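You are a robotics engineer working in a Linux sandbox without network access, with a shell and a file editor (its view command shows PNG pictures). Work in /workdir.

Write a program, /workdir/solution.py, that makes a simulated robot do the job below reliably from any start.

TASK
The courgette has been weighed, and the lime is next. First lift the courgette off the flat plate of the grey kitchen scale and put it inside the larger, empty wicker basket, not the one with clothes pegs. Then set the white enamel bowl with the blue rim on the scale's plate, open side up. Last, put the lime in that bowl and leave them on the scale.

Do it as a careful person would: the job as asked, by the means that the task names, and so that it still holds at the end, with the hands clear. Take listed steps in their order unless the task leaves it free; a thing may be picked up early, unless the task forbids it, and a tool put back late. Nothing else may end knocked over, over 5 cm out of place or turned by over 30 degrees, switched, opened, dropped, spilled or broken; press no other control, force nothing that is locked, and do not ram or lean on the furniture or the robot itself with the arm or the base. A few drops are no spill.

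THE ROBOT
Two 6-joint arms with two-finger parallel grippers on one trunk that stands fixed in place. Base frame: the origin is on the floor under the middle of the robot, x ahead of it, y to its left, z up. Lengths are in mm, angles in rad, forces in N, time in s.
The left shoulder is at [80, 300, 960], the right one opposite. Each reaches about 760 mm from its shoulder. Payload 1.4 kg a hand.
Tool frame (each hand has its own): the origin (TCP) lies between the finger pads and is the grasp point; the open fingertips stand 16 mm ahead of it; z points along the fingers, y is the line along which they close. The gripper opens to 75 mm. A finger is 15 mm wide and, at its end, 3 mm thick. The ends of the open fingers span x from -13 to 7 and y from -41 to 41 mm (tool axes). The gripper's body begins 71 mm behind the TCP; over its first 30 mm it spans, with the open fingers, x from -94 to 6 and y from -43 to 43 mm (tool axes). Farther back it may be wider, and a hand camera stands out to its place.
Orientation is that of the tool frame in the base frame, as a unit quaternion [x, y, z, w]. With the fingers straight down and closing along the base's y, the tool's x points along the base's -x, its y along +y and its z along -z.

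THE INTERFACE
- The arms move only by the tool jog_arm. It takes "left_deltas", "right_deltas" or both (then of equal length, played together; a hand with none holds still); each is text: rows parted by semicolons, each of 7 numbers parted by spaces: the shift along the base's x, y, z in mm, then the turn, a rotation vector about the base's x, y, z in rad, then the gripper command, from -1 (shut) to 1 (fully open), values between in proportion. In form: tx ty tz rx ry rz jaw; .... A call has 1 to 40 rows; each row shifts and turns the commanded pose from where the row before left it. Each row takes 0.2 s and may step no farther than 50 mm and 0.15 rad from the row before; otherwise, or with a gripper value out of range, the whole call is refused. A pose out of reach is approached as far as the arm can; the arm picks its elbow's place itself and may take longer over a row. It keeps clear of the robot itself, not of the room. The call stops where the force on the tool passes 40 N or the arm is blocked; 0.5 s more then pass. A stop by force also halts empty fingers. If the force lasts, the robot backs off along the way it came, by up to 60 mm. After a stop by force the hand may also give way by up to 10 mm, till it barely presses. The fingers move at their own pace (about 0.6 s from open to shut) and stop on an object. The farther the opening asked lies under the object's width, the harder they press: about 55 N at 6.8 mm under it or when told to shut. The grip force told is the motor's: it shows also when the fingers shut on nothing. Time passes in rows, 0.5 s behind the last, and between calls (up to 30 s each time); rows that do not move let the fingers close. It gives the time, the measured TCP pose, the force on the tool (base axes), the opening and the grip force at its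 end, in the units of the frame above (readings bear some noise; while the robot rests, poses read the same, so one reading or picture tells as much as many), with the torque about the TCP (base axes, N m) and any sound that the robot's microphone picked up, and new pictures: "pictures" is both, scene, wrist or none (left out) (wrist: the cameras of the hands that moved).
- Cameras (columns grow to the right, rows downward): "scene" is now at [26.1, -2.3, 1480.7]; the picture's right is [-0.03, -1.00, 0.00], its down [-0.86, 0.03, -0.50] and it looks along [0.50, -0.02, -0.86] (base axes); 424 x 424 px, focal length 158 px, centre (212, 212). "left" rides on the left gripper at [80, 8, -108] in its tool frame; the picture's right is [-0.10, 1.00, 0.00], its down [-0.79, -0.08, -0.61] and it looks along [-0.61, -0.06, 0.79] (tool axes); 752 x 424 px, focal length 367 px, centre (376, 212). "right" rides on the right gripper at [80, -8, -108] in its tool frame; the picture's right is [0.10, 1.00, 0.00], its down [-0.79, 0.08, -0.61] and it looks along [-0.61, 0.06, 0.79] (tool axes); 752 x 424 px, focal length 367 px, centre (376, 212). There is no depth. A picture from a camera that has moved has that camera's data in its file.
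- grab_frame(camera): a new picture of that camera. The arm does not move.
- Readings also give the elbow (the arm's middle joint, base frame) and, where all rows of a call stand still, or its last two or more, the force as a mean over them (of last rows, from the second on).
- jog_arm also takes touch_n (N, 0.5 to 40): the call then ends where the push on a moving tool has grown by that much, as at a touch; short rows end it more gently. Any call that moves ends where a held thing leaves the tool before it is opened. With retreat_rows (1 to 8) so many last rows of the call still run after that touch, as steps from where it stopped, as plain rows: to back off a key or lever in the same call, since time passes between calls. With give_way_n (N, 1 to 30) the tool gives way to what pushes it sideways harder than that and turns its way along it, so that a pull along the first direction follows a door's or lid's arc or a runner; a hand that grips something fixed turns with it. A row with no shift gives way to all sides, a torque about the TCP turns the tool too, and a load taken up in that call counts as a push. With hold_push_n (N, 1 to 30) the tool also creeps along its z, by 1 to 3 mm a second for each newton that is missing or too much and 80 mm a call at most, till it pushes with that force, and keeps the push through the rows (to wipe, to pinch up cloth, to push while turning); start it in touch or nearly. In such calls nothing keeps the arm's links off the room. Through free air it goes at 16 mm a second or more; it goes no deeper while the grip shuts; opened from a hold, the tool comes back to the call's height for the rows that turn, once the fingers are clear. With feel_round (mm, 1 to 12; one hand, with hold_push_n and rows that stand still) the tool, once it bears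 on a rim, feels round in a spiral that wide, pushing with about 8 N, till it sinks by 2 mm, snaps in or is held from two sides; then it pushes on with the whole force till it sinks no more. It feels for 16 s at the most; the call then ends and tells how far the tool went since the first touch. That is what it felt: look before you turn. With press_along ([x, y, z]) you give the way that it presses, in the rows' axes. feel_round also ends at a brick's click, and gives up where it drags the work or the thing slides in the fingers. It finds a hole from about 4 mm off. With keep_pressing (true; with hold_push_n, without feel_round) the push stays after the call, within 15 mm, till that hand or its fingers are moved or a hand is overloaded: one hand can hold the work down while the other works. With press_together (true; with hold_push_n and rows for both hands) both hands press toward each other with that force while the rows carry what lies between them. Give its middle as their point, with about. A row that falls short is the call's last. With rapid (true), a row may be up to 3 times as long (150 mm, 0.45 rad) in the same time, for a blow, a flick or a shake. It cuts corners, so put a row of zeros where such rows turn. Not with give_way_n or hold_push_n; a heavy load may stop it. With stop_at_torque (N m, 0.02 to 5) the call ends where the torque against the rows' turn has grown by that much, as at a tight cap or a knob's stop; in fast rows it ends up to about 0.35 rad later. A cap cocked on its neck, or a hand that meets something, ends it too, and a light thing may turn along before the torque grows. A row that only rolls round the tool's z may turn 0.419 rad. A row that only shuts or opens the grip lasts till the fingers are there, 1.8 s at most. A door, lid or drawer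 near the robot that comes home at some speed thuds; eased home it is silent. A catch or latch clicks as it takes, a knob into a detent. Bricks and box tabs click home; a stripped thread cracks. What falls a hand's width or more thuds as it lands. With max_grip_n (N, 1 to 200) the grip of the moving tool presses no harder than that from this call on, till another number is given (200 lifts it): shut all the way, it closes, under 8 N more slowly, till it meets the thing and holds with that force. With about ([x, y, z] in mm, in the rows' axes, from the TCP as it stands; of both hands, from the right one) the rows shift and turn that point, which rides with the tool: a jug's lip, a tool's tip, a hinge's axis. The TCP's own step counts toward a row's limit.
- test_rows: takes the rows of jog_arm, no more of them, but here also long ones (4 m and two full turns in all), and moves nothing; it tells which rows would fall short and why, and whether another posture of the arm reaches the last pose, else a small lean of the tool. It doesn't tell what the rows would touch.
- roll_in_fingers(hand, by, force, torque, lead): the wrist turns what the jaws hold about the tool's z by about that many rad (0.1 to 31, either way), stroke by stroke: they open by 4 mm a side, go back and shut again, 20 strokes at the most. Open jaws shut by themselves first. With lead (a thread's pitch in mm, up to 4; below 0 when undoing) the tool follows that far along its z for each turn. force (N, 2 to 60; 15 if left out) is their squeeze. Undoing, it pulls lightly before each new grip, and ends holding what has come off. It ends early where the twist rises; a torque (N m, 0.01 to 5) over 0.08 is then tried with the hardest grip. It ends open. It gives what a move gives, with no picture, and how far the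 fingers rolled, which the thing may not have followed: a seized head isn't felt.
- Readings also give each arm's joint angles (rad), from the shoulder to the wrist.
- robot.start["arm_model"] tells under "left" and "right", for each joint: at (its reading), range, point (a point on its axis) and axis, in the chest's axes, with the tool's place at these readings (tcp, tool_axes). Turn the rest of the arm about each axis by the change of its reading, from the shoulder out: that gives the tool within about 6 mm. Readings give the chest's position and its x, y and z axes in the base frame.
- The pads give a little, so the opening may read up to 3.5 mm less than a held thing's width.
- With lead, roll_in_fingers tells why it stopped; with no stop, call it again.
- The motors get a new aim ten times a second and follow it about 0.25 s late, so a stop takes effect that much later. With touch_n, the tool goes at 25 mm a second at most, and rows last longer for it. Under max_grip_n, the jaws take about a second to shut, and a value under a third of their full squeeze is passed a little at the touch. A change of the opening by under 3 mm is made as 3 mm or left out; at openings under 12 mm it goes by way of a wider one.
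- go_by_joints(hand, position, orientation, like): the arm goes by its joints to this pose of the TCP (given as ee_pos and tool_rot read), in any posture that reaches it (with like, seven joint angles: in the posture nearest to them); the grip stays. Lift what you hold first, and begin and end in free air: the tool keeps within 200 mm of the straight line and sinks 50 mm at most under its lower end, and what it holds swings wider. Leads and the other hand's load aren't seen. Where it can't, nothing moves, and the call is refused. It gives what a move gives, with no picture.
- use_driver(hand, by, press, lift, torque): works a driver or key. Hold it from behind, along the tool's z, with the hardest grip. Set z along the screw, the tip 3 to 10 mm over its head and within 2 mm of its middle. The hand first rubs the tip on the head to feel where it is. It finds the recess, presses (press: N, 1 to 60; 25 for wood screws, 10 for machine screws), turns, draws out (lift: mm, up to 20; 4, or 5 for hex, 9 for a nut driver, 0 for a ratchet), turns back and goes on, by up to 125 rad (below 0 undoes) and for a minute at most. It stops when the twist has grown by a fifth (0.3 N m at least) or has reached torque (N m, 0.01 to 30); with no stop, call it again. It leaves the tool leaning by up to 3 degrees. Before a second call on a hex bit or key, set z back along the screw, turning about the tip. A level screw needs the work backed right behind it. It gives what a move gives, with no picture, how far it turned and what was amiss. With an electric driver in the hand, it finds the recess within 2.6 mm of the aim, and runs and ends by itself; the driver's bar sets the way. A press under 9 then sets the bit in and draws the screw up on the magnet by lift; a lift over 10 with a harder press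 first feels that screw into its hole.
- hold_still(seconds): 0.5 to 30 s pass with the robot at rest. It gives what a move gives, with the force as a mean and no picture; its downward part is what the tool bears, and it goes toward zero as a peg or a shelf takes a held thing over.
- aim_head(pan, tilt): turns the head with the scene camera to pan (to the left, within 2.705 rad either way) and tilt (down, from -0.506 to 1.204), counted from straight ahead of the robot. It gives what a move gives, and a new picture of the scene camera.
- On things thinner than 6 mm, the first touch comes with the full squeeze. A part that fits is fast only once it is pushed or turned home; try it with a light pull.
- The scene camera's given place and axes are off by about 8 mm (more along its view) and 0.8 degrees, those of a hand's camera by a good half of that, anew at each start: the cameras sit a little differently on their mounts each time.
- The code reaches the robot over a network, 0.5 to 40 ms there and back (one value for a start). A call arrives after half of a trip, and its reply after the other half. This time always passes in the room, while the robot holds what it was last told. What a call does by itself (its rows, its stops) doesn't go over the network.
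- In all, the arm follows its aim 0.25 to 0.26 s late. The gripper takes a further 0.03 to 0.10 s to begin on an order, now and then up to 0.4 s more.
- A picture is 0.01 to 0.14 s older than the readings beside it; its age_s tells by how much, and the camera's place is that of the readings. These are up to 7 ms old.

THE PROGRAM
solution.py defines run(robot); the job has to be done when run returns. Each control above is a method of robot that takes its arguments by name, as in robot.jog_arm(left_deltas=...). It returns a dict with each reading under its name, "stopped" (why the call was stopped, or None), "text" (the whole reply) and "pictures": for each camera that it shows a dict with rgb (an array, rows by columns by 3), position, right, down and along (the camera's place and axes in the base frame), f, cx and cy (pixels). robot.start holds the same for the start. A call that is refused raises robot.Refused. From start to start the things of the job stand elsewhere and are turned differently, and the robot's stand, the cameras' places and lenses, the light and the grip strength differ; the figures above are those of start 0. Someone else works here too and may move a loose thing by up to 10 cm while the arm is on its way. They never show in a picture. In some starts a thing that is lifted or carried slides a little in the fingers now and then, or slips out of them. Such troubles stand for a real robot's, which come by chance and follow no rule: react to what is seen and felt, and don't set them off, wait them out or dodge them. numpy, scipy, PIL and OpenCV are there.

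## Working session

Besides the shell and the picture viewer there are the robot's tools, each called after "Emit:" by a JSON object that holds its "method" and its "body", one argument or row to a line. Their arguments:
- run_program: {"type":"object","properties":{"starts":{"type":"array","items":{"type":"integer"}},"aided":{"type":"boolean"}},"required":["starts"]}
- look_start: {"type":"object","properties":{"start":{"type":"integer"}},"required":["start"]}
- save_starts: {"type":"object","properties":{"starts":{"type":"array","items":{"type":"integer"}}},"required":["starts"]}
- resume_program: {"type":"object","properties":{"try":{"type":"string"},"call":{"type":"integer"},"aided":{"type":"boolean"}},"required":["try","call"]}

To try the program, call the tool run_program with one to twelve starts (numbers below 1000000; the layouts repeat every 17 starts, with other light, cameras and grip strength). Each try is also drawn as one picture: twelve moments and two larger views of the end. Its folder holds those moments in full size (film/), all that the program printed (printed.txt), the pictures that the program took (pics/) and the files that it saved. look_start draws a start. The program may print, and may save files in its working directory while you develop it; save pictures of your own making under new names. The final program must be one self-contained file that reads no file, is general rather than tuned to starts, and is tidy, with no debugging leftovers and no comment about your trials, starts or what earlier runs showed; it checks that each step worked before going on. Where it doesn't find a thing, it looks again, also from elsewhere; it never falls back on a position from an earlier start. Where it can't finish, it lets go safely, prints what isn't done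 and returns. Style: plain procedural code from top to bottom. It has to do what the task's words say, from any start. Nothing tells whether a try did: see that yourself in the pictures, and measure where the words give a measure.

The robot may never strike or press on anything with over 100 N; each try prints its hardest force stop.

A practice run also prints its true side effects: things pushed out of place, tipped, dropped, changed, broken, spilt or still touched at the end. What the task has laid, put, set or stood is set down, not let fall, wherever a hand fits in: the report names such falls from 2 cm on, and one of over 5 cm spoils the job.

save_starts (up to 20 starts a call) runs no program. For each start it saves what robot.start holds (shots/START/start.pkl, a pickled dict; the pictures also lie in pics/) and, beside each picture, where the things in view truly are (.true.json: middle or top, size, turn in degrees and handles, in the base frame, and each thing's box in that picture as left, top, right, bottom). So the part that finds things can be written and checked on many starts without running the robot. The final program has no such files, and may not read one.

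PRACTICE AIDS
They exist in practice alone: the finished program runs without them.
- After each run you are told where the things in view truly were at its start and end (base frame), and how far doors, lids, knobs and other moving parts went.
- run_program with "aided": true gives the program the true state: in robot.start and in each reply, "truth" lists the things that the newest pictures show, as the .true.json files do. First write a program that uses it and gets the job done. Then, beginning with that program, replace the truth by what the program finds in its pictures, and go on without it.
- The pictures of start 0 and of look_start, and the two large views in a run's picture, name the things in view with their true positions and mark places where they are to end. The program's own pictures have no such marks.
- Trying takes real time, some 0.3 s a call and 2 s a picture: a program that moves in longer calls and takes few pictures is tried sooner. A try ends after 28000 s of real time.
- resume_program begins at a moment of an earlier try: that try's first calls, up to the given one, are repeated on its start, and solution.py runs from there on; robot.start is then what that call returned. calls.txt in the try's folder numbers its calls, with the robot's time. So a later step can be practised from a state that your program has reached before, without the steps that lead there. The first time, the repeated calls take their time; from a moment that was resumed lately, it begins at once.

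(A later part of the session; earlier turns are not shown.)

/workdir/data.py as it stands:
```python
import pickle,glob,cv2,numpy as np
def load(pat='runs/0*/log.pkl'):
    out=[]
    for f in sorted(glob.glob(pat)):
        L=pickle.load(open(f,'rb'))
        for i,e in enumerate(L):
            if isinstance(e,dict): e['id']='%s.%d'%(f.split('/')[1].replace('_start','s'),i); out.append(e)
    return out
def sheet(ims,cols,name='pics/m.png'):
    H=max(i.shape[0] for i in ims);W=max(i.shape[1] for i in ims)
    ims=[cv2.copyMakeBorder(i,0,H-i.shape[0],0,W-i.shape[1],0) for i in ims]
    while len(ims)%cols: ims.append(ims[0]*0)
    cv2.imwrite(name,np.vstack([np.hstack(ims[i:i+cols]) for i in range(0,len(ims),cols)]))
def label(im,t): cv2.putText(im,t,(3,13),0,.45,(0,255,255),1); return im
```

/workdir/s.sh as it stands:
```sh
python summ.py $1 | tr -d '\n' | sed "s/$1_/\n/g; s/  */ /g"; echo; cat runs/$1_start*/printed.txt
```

Emit:
{"method": "run_program", "body": {
  "starts": [2005,2008],
  "aided": true
}}

```text
start 2005: the program ran to its end; ended at 190 s after 103 calls; force stops 0; side effects: none; picture: runs/020_start2005/film.png
truly, at the start (base frame, mm): courgette middle [600.0, 19.0, 966.0], turned -90.0 degrees; mending basket middle [613.0, -306.0, 965.0], turned 104.0 degrees; enamel bowl middle [597.0, 398.0, 961.0], turned 40.0 degrees; kitchen scale pan top [608.0, 19.0, 943.0], turned -90.0 degrees; lime middle [569.0, 199.0, 948.0], turned -1.0 degrees; kitchen scale middle [590.0, 19.0, 934.0], turned -90.0 degrees; card laundry ticket middle [760.0, 310.0, 925.0], turned -90.0 degrees; cells drawer middle [767.0, 295.0, 772.0], slid to 0.0 (shut 0.0, open 460.0); pegs drawer middle [767.0, -360.0, 772.0], slid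 to 0.2 (shut 0.0, open 460.0); laundry pod middle [784.0, -170.0, 933.0], turned -76.0 degrees; card laundry ticket middle [820.0, 310.0, 925.0], turned -95.0 degrees
truly, at the end (base frame, mm): courgette middle [619.0, -315.0, 954.0], turned -106.0 degrees; mending basket middle [613.0, -306.0, 965.0], turned 104.0 degrees; enamel bowl middle [610.0, 27.0, 979.0], turned 35.0 degrees; kitchen scale pan top [608.0, 19.0, 943.0], turned -90.0 degrees; lime middle [636.0, 20.0, 970.0], turned -12.0 degrees; rechargeable cell middle [561.0, 591.0, 932.0], turned -96.0 degrees
truly, parts that move: cells drawer slides from 0 (shut) to 460 (open) mm: 0 at the start, 0 to 0 on the way, 0 at the end; pegs drawer slides from 0 (shut) to 460 (open) mm: 0.2 at the start, 0.2 to 0.2 on the way, 0.2 at the end; kitchen scale tare button slides from 0 (shut) to 2 (open) mm: -0 at the start, -0 to -0 on the way, -0 at the end; peg leg ck turns from 0 (shut) to 17 (open) degrees: -0 at the start, -0 to -0 on the way, -0 at the end; peg leg cl turns from 0 (shut) to 17 (open) degrees: -0 at the start, -0 to -0 on the way, -0 at the end; pods drawer slides from 0 (shut) to 460 (open) mm: 0 at the start, 0 to 0 on the way, 0 at the end; moisture meter switch turns from 0 (shut) to 36 (open) degrees: -0 at the start, -0 to -0 on the way, -0 at the end; tealights drawer slides from 0 (shut) to 460 (open) mm: 0 at the start, 0 to 0 on the way, 0 at the end

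start 2008: the program ran to its end; ended at 200 s after 109 calls; force stops 0; side effects: none; picture: runs/020_start2008/film.png
truly, at the start (base frame, mm): courgette middle [650.0, 43.0, 966.0], turned -90.0 degrees; mending basket middle [635.0, -298.0, 965.0], turned 30.0 degrees; enamel bowl middle [676.0, 450.0, 961.0], turned 3.0 degrees; kitchen scale pan top [658.0, 43.0, 943.0], turned -90.0 degrees; lime middle [546.0, 179.0, 948.0], turned -113.0 degrees; kitchen scale middle [640.0, 43.0, 934.0], turned -90.0 degrees; card laundry ticket middle [810.0, 360.0, 925.0], turned -90.0 degrees; rechargeable cell middle [661.0, 641.0, 932.0], turned -89.0 degrees; cells drawer middle [817.0, 345.0, 772.0], slid to 0.0 (shut 0.0, open 460.0)
truly, at the end (base frame, mm): courgette middle [674.0, -335.0, 954.0], turned -117.0 degrees; mending basket middle [662.0, -329.0, 965.0], turned 30.0 degrees; enamel bowl middle [668.0, 41.0, 979.0], turned -10.0 degrees; lime middle [688.0, 21.0, 970.0], turned 163.0 degrees
truly, parts that move: cells drawer slides from 0 (shut) to 460 (open) mm: 0 at the start, 0 to 0 on the way, 0 at the end; peg leg cn turns from 0 (shut) to 17 (open) degrees: -0 at the start, -0 to -0 on the way, -0 at the end; peg leg cl turns from 0 (shut) to 17 (open) degrees: -0 at the start, -0 to -0 on the way, -0 at the end; peg leg co turns from 0 (shut) to 17 (open) degrees: -0 at the start, -0 to -0 on the way, -0 at the end; pegs drawer slides from 0 (shut) to 460 (open) mm: 0.2 at the start, 0.2 to 0.2 on the way, 0.2 at the end; kitchen scale tare button slides from 0 (shut) to 2 (open) mm: -0 at the start, -0 to -0 on the way, -0 at the end; peg leg ck turns from 0 (shut) to 17 (open) degrees: -0 at the start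, -0 to -0 on the way, -0 at the end; pods drawer slides from 0 (shut) to 460 (open) mm: 0 at the start, 0 to 0 on the way, 0 at the end
```

```bash
cd /workdir && ls runs | tail -3; bash s.sh 019; bash s.sh 020
```

```text
019_start2005
020_start2005
020_start2008

start2005 L[-8 4 5]0.49 co: moved-co moved-co unseen noplan L[-6 1 4]0.51 co: moved-co moved-co unseen noplan L[-7 -1 4]0.54 co: moved-co unseen noplan L[-6 0 4]0.54 bo: op8.6 low8 e[0 -12 7] z982 t4 rel L[-5 -4 4]0.50 li: op45.0 low-10 e[-2 -9 -4] z972 t20 rel L[-6 -5 4]0.52

start2005 co: op41.6 low16 e[-9 10 0] z973 t12 rel L[-6 9 0]0.55 bo: op8.5 low9 e[-1 -10 8] z985 t7 rel li: op45.0 low-9 e[-3 -7 -3] z972 t20 rel
start2008 co: op40.3 moved-ba unseen low10 e[-8 1 2] z974 t14 rel L[-11 6 0]0.48 bo: op5.5 low-0 e[-11 -2 -1] z984 t6 rel li: op44.7 slid4/15 unseen low-7 e[-6 6 0] z979 t37 rel
```

```bash
cd /workdir && grep -v "true\|park\|clear_view\|near hand sc" runs/019_start2005/log.txt | sed -n '1,36p' | cut -c1-150; python - <<'E'
from data import *
print([(i,e['kind'][0],e['who'][:14]) for i,e in enumerate(load('runs/019_start2005/log.pkl'))][:10])
E
```

```text
 95.2 r travel<go_over 24 [559 -320 1128] lag [-1 1 2] op 74.5 0  
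    near hand ba[-3 6 1] y92 t1 agr 0.46 mer 0.44
    hand True bias [-4 -3 0 13 10 -23] ba[-7 4 0] bo[3 6 0] sc[-5 1 0] co[-8 -2 4] li[0 5 0]
    LOOKED co[-8 4 5] agr 0.50 mer 0.49 co[685 -262 1000] y67 t140
SURVEY ba[-7 4 0] bo[3 6 0] sc[-5 1 0] co[-8 4 5] li[0 5 0]
=== move courgette
  plan left courgette inf
  plan right courgette 50.8 [670 -267 1006] tilt 55 lean -22 slant  52
106.6 r travel<go_over 16 [557 -291 1119] lag [0 1 4] op 74.5 0 co[685 -262 1000] y67 t140 
    near head ba[-12 7 3] y91 t0 agr 0.50 mer 0.40
    near hand ba[-7 -4 2] y92 t1 agr 0.50 mer 0.45
    hand True bias [-3 -2 2 10 12 -24] ba[-7 1 0] bo[3 5 0] sc[-5 0 0] co[-8 4 5] li[0 4 0]
  plan right courgette 53.3 [670 -267 1006] tilt 55 lean -22 slant  52
114.6 r travel<line_up 25 [623 -305 1052] lag [-1 2 3] op 74.5 0 co[685 -262 1000] y67 t140 
    near head co[-7 -4 6] y65 t34 agr 0.55 mer 0.49
    near hand co[14 34 16] y63 t34 agr 0.72 mer 0.66
    hand True bias [-4 -2 3 11 12 -23] ba[-7 0 0] bo[3 4 0] sc[-5 -1 0] co[11 27 11] li[0 3 0]
  plan right courgette 40.9 [702 -222 1021] tilt 60 lean -22 slant  57
  follow [702 -222 1021] tilt 60 lean -22 slant  57
119.5 r travel<line_up 4 [646 -253 1052] lag [1 -1 -7] op 74.5 0 co[685 -262 1000] y67 t140 
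    near head co[-8 -6 8] y65 t34 agr 0.33 mer 0.28
    head says moved co[-3 -8 4]
    near hand co[-2 7 6] y63 t34 agr 0.51 mer 0.47
    hand True bias [-8 -2 4 11 14 -16] ba[-7 0 0] bo[3 4 0] sc[-5 -1 0] co[-5 -3 4] li[-1 3 0]
  plan right courgette 50.7 [673 -274 1005] tilt 55 lean -22 slant  52
  follow [673 -274 1005] tilt 55 lean -22 slant  52
123.8 r travel<line_up 4 [623 -313 1051] lag [-2 0 3] op 74.5 0 co[685 -262 1000] y67 t140 
    near head co[-5 -6 3] y64 t34 agr 0.57 mer 0.50
    near hand co[5 17 14] y64 t33 agr 0.70 mer 0.64
    hand True bias [-10 -1 4 10 15 -16] ba[-6 0 0] bo[4 5 0] sc[-4 0 0] co[-2 -1 4] li[0 4 0]
  follow [676 -271 1006] tilt 55 lean -22 slant  52
127.3 r slide<line_up 5 [646 -295 1029] lag [-4 -2 3] op 74.5 0 co[685 -262 1000] y67 t140 
128.3 r settle<line_up 2 [651 -292 1030] lag [-2 -1 3] op 74.5 0 co[685 -262 1000] y67 t140 
    near head co[-3 -6 4] y66 t34 agr 0.47 mer 0.42
    head says moved co[145 -1 -52]
    near hand co[123 4 -65] y147 t2 agr 0.09 mer -0.13
[(0, 'h', 'survey'), (1, 'c', 'check_from_han'), (2, 'c', 'look_into_bask'), (3, 'h', 'check_from_hea'), (4, 'c', 'check_from_han'), (5, 'h', 'check_from_hea'), (6, 'c', 'check_from_han'), (7, 'h', 'check_from_hea'), (8, 'c', 'check_from_han'), (9, 'h', 'check_from_hea')]
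```

```bash
cd /workdir && wc -l src/*.py && cat src/a_head.py src/f_look.py
```

```text
   95 src/a_head.py
  193 src/b_geom.py
  187 src/c_see.py
  165 src/d_plan.py
   72 src/dev_log.py
  168 src/e_move.py
  233 src/f_look.py
  198 src/g_task.py
 1311 total
"""Courgette from the scale into the big basket, bowl onto the scale, lime into the bowl.

The head camera finds the things by fitting their outlines, and checks each step before the next
one begins. From the hands' pictures the program learns how far the joints and the head camera
are off, and so corrects its aim.

Lengths are in mm. A pose is a pair (position, rotation matrix) in the base frame; most
geometry functions also take whole arrays of poses, so that many candidates are judged at once.
`things` maps names to poses, and `arm` is a dict with the state of one arm (see new_arm).
"""
import cv2
import numpy as np
from numpy.lib.stride_tricks import sliding_window_view
from scipy.linalg import block_diag
from scipy.ndimage import maximum_filter1d
from scipy.spatial.transform import Rotation

X, Y, Z = np.eye(3)
ORIGIN = np.zeros(3), np.eye(3)
rad = np.radians

# The job: what goes where, in this order.
GOAL = {"courgette": "basket", "bowl": "scale", "lime": "bowl"}
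TRIES = 6

# The room and the things. A thing's origin is its middle and its x axis its length.
WORKTOP = 925.0
WORK_AREA = np.array([600.0, 0.0]), 240, 660            # middle, half depth, half width
HALF_HEIGHT = {"scale": 9.0, "basket": 40.0, "bowl": 35.5, "lime": 23.0, "courgette": 23.0}
FLOOR = {"scale": 18.0, "basket": 6.0, "bowl": 5.0}     # height of what it carries, over its foot
PLATE = np.array([18.0, 0.0, 9.0])                      # middle of the plate, from the scale's
BOWL_RIM, BOWL_FOOT, BOWL_LEAN = 81.0, 57.0, rad(20)

# Their looks: round things as (x, radius) of balls in a row, the others as level edges
# (half length, half width, corner radius, z).
BODY = {"lime": [(-9, 20.5), (0, 24.0), (9, 20.5)],
        "courgette": [(-83, 20.0), *[(x, 20.8 - 0.02 * x) for x in range(-70, 71, 14)], (82, 15.0), (95, 9.0)]}
TOP_EDGE = {"scale": (111, 86, 15, 9), "basket": (118, 89, 35, 41), "bowl": (85, 85, 85, 35)}
FOOT_EDGE = {"basket": (100, 70, 30, -38), "bowl": (62, 62, 62, -32)}
BLUE_LINE = (82, 82, 82, 33)
COLOUR = {"basket": "wicker", "bowl": "light", "scale": "light", "courgette": "green", "lime": "green"}
YAWS = {"basket": rad(np.arange(0, 180, 10)), "scale": rad(np.arange(-30, 31, 10)), "bowl": [0.0],
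        "courgette": rad(np.arange(0, 360, 10)), "lime": rad([0, 60, 120])}
LEAST_MERIT = {"basket": 0.42, "bowl": 0.5, "scale": 0.35, "courgette": 0.33, "lime": 0.35}

# Looking.
HEAD_VIEWS = [(0.0, 0.75), (0.55, 0.65), (-0.55, 0.65)]
LOOK_FAR, LOOK_NEAR = 75.0, 42.0                        # how far short of a grasp the hand looks
OVERLOOK = np.array([-40.0, 0.0, 165.0])                # where the hand sees a whole thing best
SPOKES = np.array([v / np.linalg.norm(v) for v in np.mgrid[-1:2, -1:2, -1:2].reshape(3, -1).T if v.any()])

# Learning. Each slot of the belief has six unknowns: an arm's joint errors, or else a shift along
# x, y, z and a turn about them. A doubt is the covariance of six such numbers.
SLOT = {name: slice(6 * i, 6 * i + 6) for i, name in enumerate(["head", "left", "right", *COLOUR])}
MOUNT_DOUBT = np.diag([4.5, 4.5, 7, 0.008, 0.008, 0.008]) ** 2
JOINT_DOUBT = np.diag(rad([1, 1.1, 1.5, 2, 1.7, 1.7])) ** 2
SEARCH_DOUBT = np.diag([12, 12, 10, 0.003, 0.003, 0.3]) ** 2
LOST_DOUBT = np.diag([25, 25, 12, 0.12, 0.12, 0.25]) ** 2
HELD_DOUBT = np.diag([3, 3, 3, 0.04, 0.04, 0.04]) ** 2
HEAD_NOISE = {"basket": [3, 3, 1, 0.01, 0.01, 0.025], "bowl": [6, 4, 1, 0.01, 0.01, 0.01],
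              "scale": [2.5, 2.5, 1, 0.005, 0.005, 0.015], "courgette": [4, 4, 2, 0.01, 0.01, 0.05],
              "lime": [3, 3, 2, 0.01, 0.01, 0.4]}
HAND_NOISE = {"basket": [3, 3, 3, 0.015, 0.015, 0.015], "bowl": [2.5, 2.5, 2.5, 0.015, 0.015, 0.015],
              "scale": [2.5, 2.5, 2.5, 0.008, 0.008, 0.008], "courgette": [10, 2, 2, 0.1, 0.04, 0.03],
              "lime": [2, 2, 2, 0.1, 0.1, 0.1]}

# The arms: joints are swing, shoulder, elbow, wrist pitch, wrist yaw and roll.
SIDE = {"left": 1, "right": -1}
UPPER_ARM, FOREARM, WRIST, ELBOW_CRANK = 264.0, 252.2, 74.0, 0.2402
TOOL = np.array([44.0, 0.0, 166.2])
FINGERS_DOWN = np.diag([-1.0, 1.0, -1.0])
JOINT_LOW = np.array([-2.5, -1.5, ELBOW_CRANK + 0.25, -1.52, -1.52, -2.04])
JOINT_HIGH = np.array([2.5, 2.0, 3.0, 1.52, 1.52, 2.04])
RAISE = np.array([0.0, -1.0, 0.0, 0.0, 0.0, 0.0])       # the shoulder alone lifts the hand
PARKED = np.array([1.3, -0.2, 1.7, 0.9, 0.0, 0.0])      # swung aside, out of the head's view
HEADROOM = 24.0                                         # room kept to everything while travelling
HANG = 65.0                                             # how far the courgette's end sinks if it swivels

# The hand as balls in the tool frame: (x, z, radius) for a finger, (x, y, z, radius) for the rest.
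FINGER = [(4, 14.5, 1.5), (-5, 14.5, 1.5), (4, 0, 3), (-13, 0, 3), (3, -15, 4), (-28, -15, 4),
          (1, -30, 6), (-24, -30, 6), (-48, -30, 6), (-1, -45, 8), (-40, -45, 8), (-72, -45, 8),
          (-3, -58, 10), (-45, -58, 10), (-90, -58, 10)]
PALM = [(x, y, -80, 12) for x in (-6, -44, -84) for y in (-32, 0, 32)]
MOTOR = [(-44, 0, z, 31) for z in (-110, -140, -170)]
CAMERA = [(84, 0, -113, 21)] + [(x, 0, -114, 8) for x in (58, 42, 26, 10)]
TIPS = 8                                                # so many balls come first as the fingertips
LENS = np.array([80.0, 0.0, -108.0])

# Gripping.
WIDEST = 75.0
OPENING = {"courgette": 75.0, "bowl": 55.0, "lime": 75.0}
RELEASE = {"courgette": 62.0, "bowl": 30.0, "lime": 68.0}
GRIP_FORCE = {"courgette": 22.0, "bowl": 35.0, "lime": 18.0}
HELD_WIDTH = {"courgette": (28.0, 54.0), "bowl": (0.8, 16.0), "lime": (34.0, 64.0)}



# ---------------------------------------------------------------- learning from pictures

def new_belief():
    """The errors of the head camera's mount and of the joints, and the doubt about all unknowns."""
    doubt = block_diag(MOUNT_DOUBT, JOINT_DOUBT, JOINT_DOUBT, *[LOST_DOUBT] * len(COLOUR))
    return {"head": np.zeros(6), "left": np.zeros(6), "right": np.zeros(6), "doubt": doubt}


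def renew_doubt(belief, name, own, by_head=0.0):
    """Forget what was learnt of a thing: it now has its own doubt, and moves so with the head's errors."""
    carry = np.eye(len(belief["doubt"]))
    carry[SLOT[name]] = 0
    carry[SLOT[name], SLOT["head"]][:3] = by_head
    belief["doubt"] = carry @ belief["doubt"] @ carry.T
    belief["doubt"][SLOT[name], SLOT[name]] += own


def at_rest(view, name, pose, things):
    """A fitted pose moved along the line of sight to the height at which it would rest, and laid as it would."""
    ray = pose[0] - view["camera"][0]
    p, R = rested(name, (pose[0], turn(Z, heading(pose[1]))), things)
    return pose[0] + ray / ray[2] * (p[2] - pose[0][2]), R


def note(belief, view, name, fit, things):
    """Enter a thing that has been found anew."""
    things[name] = at_rest(view, name, fit["pose"], things)
    if view["near"]:
        renew_doubt(belief, name, LOST_DOUBT)
        return
    eye, axes = view["camera"]
    ray = things[name][0] - eye
    moves = np.c_[axes, np.cross(axes.T, ray).T]
    renew_doubt(belief, name, np.diag(HEAD_NOISE[name]) ** 2, moves - np.outer(ray / ray[2], moves[2]))


def outlook(arm, name, things):
    """How each unknown would shift and turn a thing in the hand's picture, and the doubt this leaves."""
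    (middle, axes), tool = things[name], tool_pose(arm)
    moves = 1e4 * step_between(tool, tool_at(arm, joints_now(arm) + 1e-4 * np.eye(6)))
    moves[:, :3] += np.cross(moves[:, 3:], middle - tool[0])
    slopes = np.zeros((6, len(arm["belief"]["doubt"])))
    slopes[:, SLOT[name]], slopes[:, SLOT[arm["hand"]]] = np.eye(6), -moves.T
    noise = block_diag(axes, axes) * HAND_NOISE[name]
    return slopes, slopes @ arm["belief"]["doubt"] @ slopes.T + noise @ noise.T


def learn(arm, name, things, fit):
    """Share out what a fit in the hand's picture shows over all unknowns: a Kalman filter's step."""
    belief, firmness = arm["belief"], fit["firmness"]
    slopes, doubt = outlook(arm, name, things)
    surprise = step_between(things[name], fit["pose"])
    if surprise @ np.linalg.solve(np.eye(6) + firmness @ doubt, firmness @ surprise) > 25:
        # No error of the robot explains this, so the thing does not lie as it was thought to.
        renew_doubt(belief, name, LOST_DOUBT)
        slopes, doubt = outlook(arm, name, things)
    gain = belief["doubt"] @ slopes.T @ np.linalg.inv(np.eye(6) + firmness @ doubt)
    step = gain @ (firmness @ surprise + fit["pull"])
    belief["doubt"] -= gain @ firmness @ slopes @ belief["doubt"]
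    belief["doubt"][SLOT[arm["hand"]], SLOT[arm["hand"]]] += 0.02 * JOINT_DOUBT
    for part in ("head", *SIDE):
        belief[part] = belief[part] + step[SLOT[part]]
    for other in things:
        things[other] = nudged(things[other], step[SLOT[other]])


# ---------------------------------------------------------------- looking

def hide_hand(view, arm, margin):
    """Hide the fingers and the gripper's body."""
    pose, balls, count = tool_pose(arm), hand_balls(opening_now(arm)), 2 * len(FINGER)
    for group in (balls[0:count:2], balls[1:count:2], balls[count:-len(CAMERA)]):
        view = hide(view, pose, group, margin)
    return view


def head_view(arm, pan_tilt=HEAD_VIEWS[0]):
    """A picture from the head, with this arm hidden."""
    view = view_of(arm["robot"].aim_head(pan=pan_tilt[0], tilt=pan_tilt[1])["pictures"]["scene"], False)
    view["camera"] = compose(view["camera"], nudged(ORIGIN, arm["belief"]["head"]))
    joints = np.vstack([arm_points(arm, joints_now(arm)), placed(tool_pose(arm), np.array(MOTOR)[-1:, :3])])
    links = np.c_[joints, [60, 60, 45, 40, 35]]
    for i in range(len(links) - 1):
        view = hide(view, ORIGIN, links[i:i + 2], 5)
    view = hide(view, tool_pose(arm), np.array(CAMERA, float), 10)
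    return hide_hand(view, arm, 10)


def hand_view(arm):
    """A picture from the hand, with its fingers hidden."""
    view = view_of(arm["robot"].grab_frame(camera=arm["hand"])["pictures"][arm["hand"]], True)
    view["mount"] = compose(inverse(tool_at(arm, joints_read(arm))), view["camera"])
    view["camera"] = compose(tool_pose(arm), view["mount"])
    return hide_hand(view, arm, 3)


def resting(arm, things):
    return without(things, arm["held"][0]) if arm["held"] else things


def find_missing(belief, view, things, known):
    """Add the things that are not found yet and that this view shows."""
    missing = without(COLOUR, *things)
    for name in missing:
        area = (known[name][0], 135, 135) if name in without(known, *GOAL) else WORK_AREA
        fit, least = find_in(view, name, things, area), LEAST_MERIT[name]
        if name == "courgette" and fit["merit"] < least and "basket" in things:
            # In the basket, half of it is behind the wall.
            fit, least = find_in(view, name, things, (things["basket"][0], 30, 30)), 0.08
        if fit["merit"] > least:
            note(belief, view, name, fit, things)
    # These are found more exactly now that it is known what stands on what.
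    for name in ("scale", "bowl", "lime"):
        if name in missing and name in things:
            note(belief, view, name, find_in(view, name, things, (things[name][0], 30, 30)), things)


def go_over(arm, point, things):
    """Take the empty hand to where its camera looks steeply down on a point. Gives whether it is there."""
    R, _ = pointing_at(arm, point, np.arange(-110, 111, 20))
    pose, cost, _ = reachable(arm, (point - R @ OVERLOOK, R), 40 * (R @ unit(OVERLOOK - LENS))[:, 2])
    cost = cost + shortfall(gaps(pose, hand_balls(WIDEST), {}).min(-1), 110, 130)
    return (np.isfinite(cost).any()
            and travel(arm, joints_for(arm, subset(pose, cost.argmin()))[0], things) is not None)


def look_into_basket(arms, things):
    """Find the courgette from above, where the basket's wall neither hides it nor misleads."""
    basket = things["basket"][0]
    middle = basket if "courgette" not in things else (basket + things["courgette"][0]) / 2
    arm = min(arms, key=lambda arm: lever_of(arm, middle))
    if go_over(arm, middle, things):
        check_from_hand(arm, "basket", things)
        view = hand_view(arm)
        fit = find_in(view, "courgette", things, (middle, 120, 120))
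        if convincing(fit, 0.25):
            note(arm["belief"], view, "courgette", fit, things)
    park(arm, things)


def survey(arms, known):
    """Find all things with the head; for any that is missing, turn it, then look with the hands."""
    things, belief = {}, arms[0]["belief"]
    for pan_tilt in HEAD_VIEWS:
        if len(things) < len(COLOUR):
            find_missing(belief, head_view(arms[0], pan_tilt), things, known)
    if "basket" in things:
        if is_done("courgette", known, False):
            things["courgette"] = compose(things["basket"], compose(inverse(known["basket"]), known["courgette"]))
        elif "courgette" not in things or lies_over(things["courgette"][0], "basket", things["basket"], 90):
            look_into_basket(arms, things)
    for arm in arms:
        if len(things) < len(COLOUR):
            for y in (500, 300, 100):
                point = np.array([WORK_AREA[0][0], y * SIDE[arm["hand"]], WORKTOP])
                if len(things) < len(COLOUR) and go_over(arm, point, known | things):
                    find_missing(belief, hand_view(arm), things, known)
            park(arm, known | things)
    return things


def check_from_head(arm, name, things):
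    """What the head camera says of a thing: "there", "moved" (its pose is then renewed) or None."""
    view, others, before = check_load(arm, head_view(arm)), resting(arm, things), things[name]
    fit = find_near(hide_others(view, name, others), name, before, SEARCH_DOUBT)
    elsewhere = find_in(view, name, others, (before[0], 135, 135))
    if elsewhere["merit"] > fit["merit"] + 0.15:
        fit = elsewhere
    if not convincing(fit, 0.25):
        return None
    if np.linalg.norm(at_rest(view, name, fit["pose"], others)[0] - before[0]) < 18:
        return "there"
    note(arm["belief"], view, name, fit, things)
    return "moved"


def check_from_hand(arm, name, things):
    """Whether the hand's camera shows a thing. What it shows of it, and of the scale, is learnt from."""
    if name == "bowl":
        too_low = things[name][0][2] + HALF_HEIGHT[name] + 40 - placed(tool_pose(arm), LENS[None])[0, 2]
        if too_low > 5:
            lift(arm, min(too_low, 40) + 12)
    view = check_load(arm, hand_view(arm))
    for each in dict.fromkeys(["scale", name]):
        view["camera"] = compose(tool_pose(arm), view["mount"])
        clear = hide_others(view, each, resting(arm, things))
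        fit = find_near(clear, each, things[each], 2 * outlook(arm, each, things)[1])
        seen = convincing(fit, 0.3 if each in GOAL else 0.17)
        if seen:
            learn(arm, each, things, fit)
    return seen


def check_load(arm, view):
    """Look how a held thing sits in the hand now, and give the view with that thing hidden."""
    if not arm["held"]:
        return view
    name = arm["held"][0]
    if name == "courgette":
        check_swivel(arm, view)
    elif view["near"]:
        check_grip(arm, view)
    return hide(view, compose(tool_pose(arm), arm["held"][1]), thing_balls(name), 6 if view["near"] else 12)


def check_grip(arm, view):
    """Renew the pose of the held bowl or lime: it may have slid down or tipped between the pads."""
    name, in_hand = arm["held"]
    tool = tool_pose(arm)
    before, hinge = compose(tool, in_hand), tool[1][:, 1]
    play = np.array([[*np.cross(hinge, before[0] - tool[0]), *hinge], [*Z, 0, 0, 0]]) * [[0.25], [10]]
    firm, loose = [find_near(view, name, before, doubt) for doubt in (HELD_DOUBT, 3 * HELD_DOUBT + play.T @ play)]
    fit = loose if loose["merit"] > max(firm["merit"] + 0.06, 0.38) else firm
    if fit["agrees"] > 0.15 and fit["merit"] > 0.1:
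        arm["held"] = name, compose(inverse(tool), fit["pose"])


def check_swivel(arm, view):
    """Renew the pose of the held courgette if a swivelled or slid one covers far more of the green."""
    name, (middle, axes) = arm["held"]
    swivel, slid = combinations(rad(np.arange(-80, 81, 10)), np.arange(-75, 76, 15))
    in_hand = compose((0 * Z, turn(Y, swivel)), (middle + np.outer(slid, axes[:, 0]), axes))
    tool, blank = tool_pose(arm), view | {"hidden": 0 * view["hidden"]}
    pixel_area = (np.linalg.norm(tool[0] - view["camera"][0]) / view["f"])**2
    worth = pixel_area * np.where(view["hidden"], view["green"], 1.5 * view["green"] - 0.5)
    covered = np.array([worth[hide(blank, pose, thing_balls(name), 0)["hidden"] > 0].sum()
                        for pose in zip(*compose(tool, in_hand))])
    covered *= 1 - 0.1 * abs(swivel) - 0.0015 * abs(slid)
    unmoved = len(covered) // 2
    if covered.max() > max(1000, covered[unmoved] / 0.6):
        arm["held"] = name, subset(in_hand, covered.argmax())
```

```bash
cd /workdir && cat src/g_task.py && cat dev.sh final.sh s.sh ed.py
```

```text
# ---------------------------------------------------------------- picking and placing

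def line_up(arm, name, things, grasp):
    """Come up to a thing in two stages, looking at each. Gives the corrected grasp, or None."""
    distance = LOOK_FAR
    for _ in range(7):
        stand = backed_off(grasp, distance)
        if distance == LOOK_FAR:
            if travel(arm, joints_for(arm, stand)[0], things) is None:
                return None
        else:
            if not slide(arm, stand):
                return None
            settle(arm, joints_for(arm, stand)[0], [3, 3, 5])
        before, planned = things[name], as_read(arm, grasp)
        moved = check_from_head(arm, name, things) == "moved"
        seen = check_from_hand(arm, name, things)
        grasp = follow(arm, name, grasp, before, things) if seen or moved else None
        if grasp is None:
            return None
        change = np.linalg.norm(as_read(arm, grasp)[0] - planned[0])
        if not seen or change > 40 or angle_between(as_read(arm, grasp)[1], planned[1]) > rad(17):
            if distance == LOOK_NEAR:
                slide(arm, backed_off(tool_pose(arm), LOOK_FAR - LOOK_NEAR))
            distance = LOOK_FAR
        elif distance == LOOK_NEAR and change < 14:
            return grasp
        else:
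            distance = LOOK_NEAR
    return None


def between_pads(name, in_hand):
    """The pose of a thing in the tool frame once the pads have pushed it to their middle and squared it."""
    middle, axes = in_hand
    if name == "bowl":
        return in_hand
    if name == "courgette":
        axes = nudged(in_hand, np.r_[0, 0, 0, np.cross(axes[:, 0], unit(axes[:, 0] * [1, 0, 1]))])[1]
    return middle * [1, 0, 1], axes


def pick(arm, name, things, grasp):
    """Grip a thing and lift it. Gives whether it is held."""
    arm["opening"] = OPENING[name]
    grasp = line_up(arm, name, things, grasp)
    if grasp is None:
        return False
    stand = backed_off(grasp, LOOK_NEAR)
    if np.linalg.norm(np.cross(tool_pose(arm)[0] - stand[0], grasp[1][:, 2])) > 7:
        slide(arm, stand)
    slide(arm, backed_off(grasp, -2), 10)
    short = (grasp[0] - tool_pose(arm)[0]) @ grasp[1][:, 2]
    if 3 < short < 18:
        deeper = joints_for(arm, backed_off(grasp, -min(short, 7)))[0] - joints_for(arm, grasp)[0]
        jog(arm, [aim_of(arm) + deeper], 8)
    if short < 18:
        set_fingers(arm, 0, max_grip_n=GRIP_FORCE[name])
    if holds(arm, name):
        arm["held"] = name, between_pads(name, compose(inverse(tool_pose(arm)), things[name]))
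        lift(arm, 42 - min(sag(arm), 0), 9)
    if holds(arm, name):
        check_load(arm, hand_view(arm))
        return True
    let_go(arm, name)
    return False


def let_go(arm, name):
    """Take the push off the hand, open it and draw it out along the fingers."""
    if sag(arm) < -8:
        lift(arm, -5 - sag(arm))
    set_fingers(arm, min(max(RELEASE[name], opening_now(arm) + 16), WIDEST))
    arm["held"] = None
    p, R = backed_off(tool_pose(arm), 25)
    slide(arm, (p + 12 * Z, R))


def lower(arm, name, target, others):
    """Lower the held thing until it bears on something. Gives how far above the target that is."""
    depths = np.arange(0, 26, 2.0)
    lowered = tool_at(arm, joints_for(arm, target)[0] - np.outer(depths / lever_of(arm, target[0]), RAISE))
    free = np.cumprod(gaps(lowered, hand_balls(opening_now(arm))[TIPS:], others).min(-1) > 4)
    deepest = max(depths[free > 0], default=0)
    # The first way down turns the joints' friction round; from then on the sag tells of a touch.
    top = tool_pose(arm)[0][2]
    lift(arm, -max(top - target[0][2] - 35, 18), 12)
    if top - tool_pose(arm)[0][2] < 3:
        lift(arm, -8, 7)
    free_sag = sag(arm)
    for _ in range(16):
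        height = tool_pose(arm)[0][2] - target[0][2]
        if not holds(arm, name) or height < 2 - deepest or free_sag - sag(arm) > (11 if height < 10 else 20):
            break
        lift(arm, -min(max(height - 4, 7), height + deepest), 7)
    return tool_pose(arm)[0][2] - target[0][2]


def hover(arm, name, things, inertia, spot):
    """Carry the held thing to just over where it is to go. Gives the tool pose for setting it down."""
    target = best_place(arm, name, arm["held"][1], without(things, name), tool_pose(arm)[1], inertia, spot)[1]
    over = None if target is None else travel(arm, joints_for(arm, target)[0], things, stay_over=True)
    if over is None or not holds(arm, name):
        return None
    settle(arm, over, [4, 4, 20])
    return target if holds(arm, name) else None


def put(arm, name, things, spot=None):
    """Set the held thing down at its goal, or at a spot. Gives whether it has."""
    goal, refusals = GOAL[name], 0
    for _ in range(5):
        if not holds(arm, name):
            return False
        target = hover(arm, name, things, 3, spot)
        if target is not None and spot is None:
            seen = check_from_head(arm, goal, things)
            if goal in GOAL and not is_done(goal, things, True):
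                return False
            if seen == "moved":
                continue
            if not (check_from_hand(arm, goal, things) or seen):
                # The arm may be in the way: look again from where the thing was taken up.
                if hover(arm, name, things, 3, things[name]) is None or not check_from_head(arm, goal, things):
                    return False
                continue
            target = hover(arm, name, things, 40, spot)
        if target is None:
            continue
        height = lower(arm, name, target, without(things, name))
        if holds(arm, name) and height < 20 + 10 * refusals:
            things[name] = compose(tool_pose(arm), arm["held"][1])
            let_go(arm, name)
            return True
        refusals += 1
        lift(arm, 50)
    return False


def give_up(arm, name, things):
    """Put a thing that is still held back where it came from, or else down where the hand is."""
    if holds(arm, name) and not put(arm, name, things, things[name]) and holds(arm, name):
        p, R = tool_pose(arm)
        above = compose((p, R), arm["held"][1])[0][2] - HALF_HEIGHT[name] - WORKTOP
        lower(arm, name, (p - above * Z, R), {})
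    if arm["held"]:
        let_go(arm, name)


def move_thing(arms, name, things):
    """One try at taking a thing to its goal, with the arm best placed. Afterwards it has to be found anew."""
    costs = [best_plan(arm, name, things)[0] for arm in arms]
    if min(costs) == np.inf:
        return
    arm, goal = arms[np.argmin(costs)], GOAL[name]
    if go_over(arm, things[goal][0], things):
        check_from_head(arm, goal, things)
        check_from_hand(arm, goal, things)
    grasp = best_plan(arm, name, things)[1]
    if grasp is not None and pick(arm, name, things, grasp) and not put(arm, name, things):
        give_up(arm, name, things)
    park(arm, things)
    del things[name]


def is_done(name, things, lenient):
    """Whether a thing is at its goal. Unless lenient, the courgette must lie flat and the bowl stand mid-plate."""
    if name not in things or GOAL[name] not in things:
        return False
    middle, goal = things[name][0], things[GOAL[name]]
    if name == "bowl":
        return np.linalg.norm((middle - placed(goal, PLATE[None])[0])[:2]) < (42 if lenient else 28)
    if name == "courgette" and middle[2] > goal[0][2] + 10 and not lenient:
        return False
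    return bool(lies_over(middle, GOAL[name], goal))


def run(robot):
    belief = new_belief()
    arms = [new_arm(robot, hand, belief) for hand in SIDE]
    for arm in arms:
        clear_view(arm)
    things, tries = {}, dict.fromkeys(GOAL, 0)
    while True:
        things = survey(arms, things)
        # What is nearly right is put right, but not again and again, nor once a later step has begun.
        to_do = [name for step, name in enumerate(GOAL)
                 if not is_done(name, things, tries[name] >= 3 or any([*tries.values()][step + 1:]))]
        if not to_do or tries[to_do[0]] == TRIES:
            break
        name = to_do[0]
        tries[name] += 1
        if name in things and GOAL[name] in things:
            move_thing(arms, name, things)
    for name in to_do:
        print(f"Not done: the {name} is not {'on' if name == 'bowl' else 'in'} the {GOAL[name]}.")
cd /workdir; cat src/{a_head,b_geom,c_see,d_plan,e_move,f_look,g_task,dev_log}.py > solution.py
cd /workdir; cat src/{a_head,b_geom,c_see,d_plan,e_move,f_look,g_task}.py > solution.py
python summ.py $1 | tr -d '\n' | sed "s/$1_/\n/g; s/  */ /g"; echo; cat runs/$1_start*/printed.txt
def sub(f,a,b):
    s=open(f).read(); assert s.count(a)>=1,(f,a); open(f,'w').write(s.replace(a,b))
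def between(f,a,b,new):
    s=open(f).read(); i=s.index(a); j=s.index(b,i) if b else len(s); open(f,'w').write(s[:i]+new+s[j:])
H,G,C,P,M,L,T,D=['src/%s.py'%n for n in('a_head','b_geom','c_see','d_plan','e_move','f_look','g_task','dev_log')]
```

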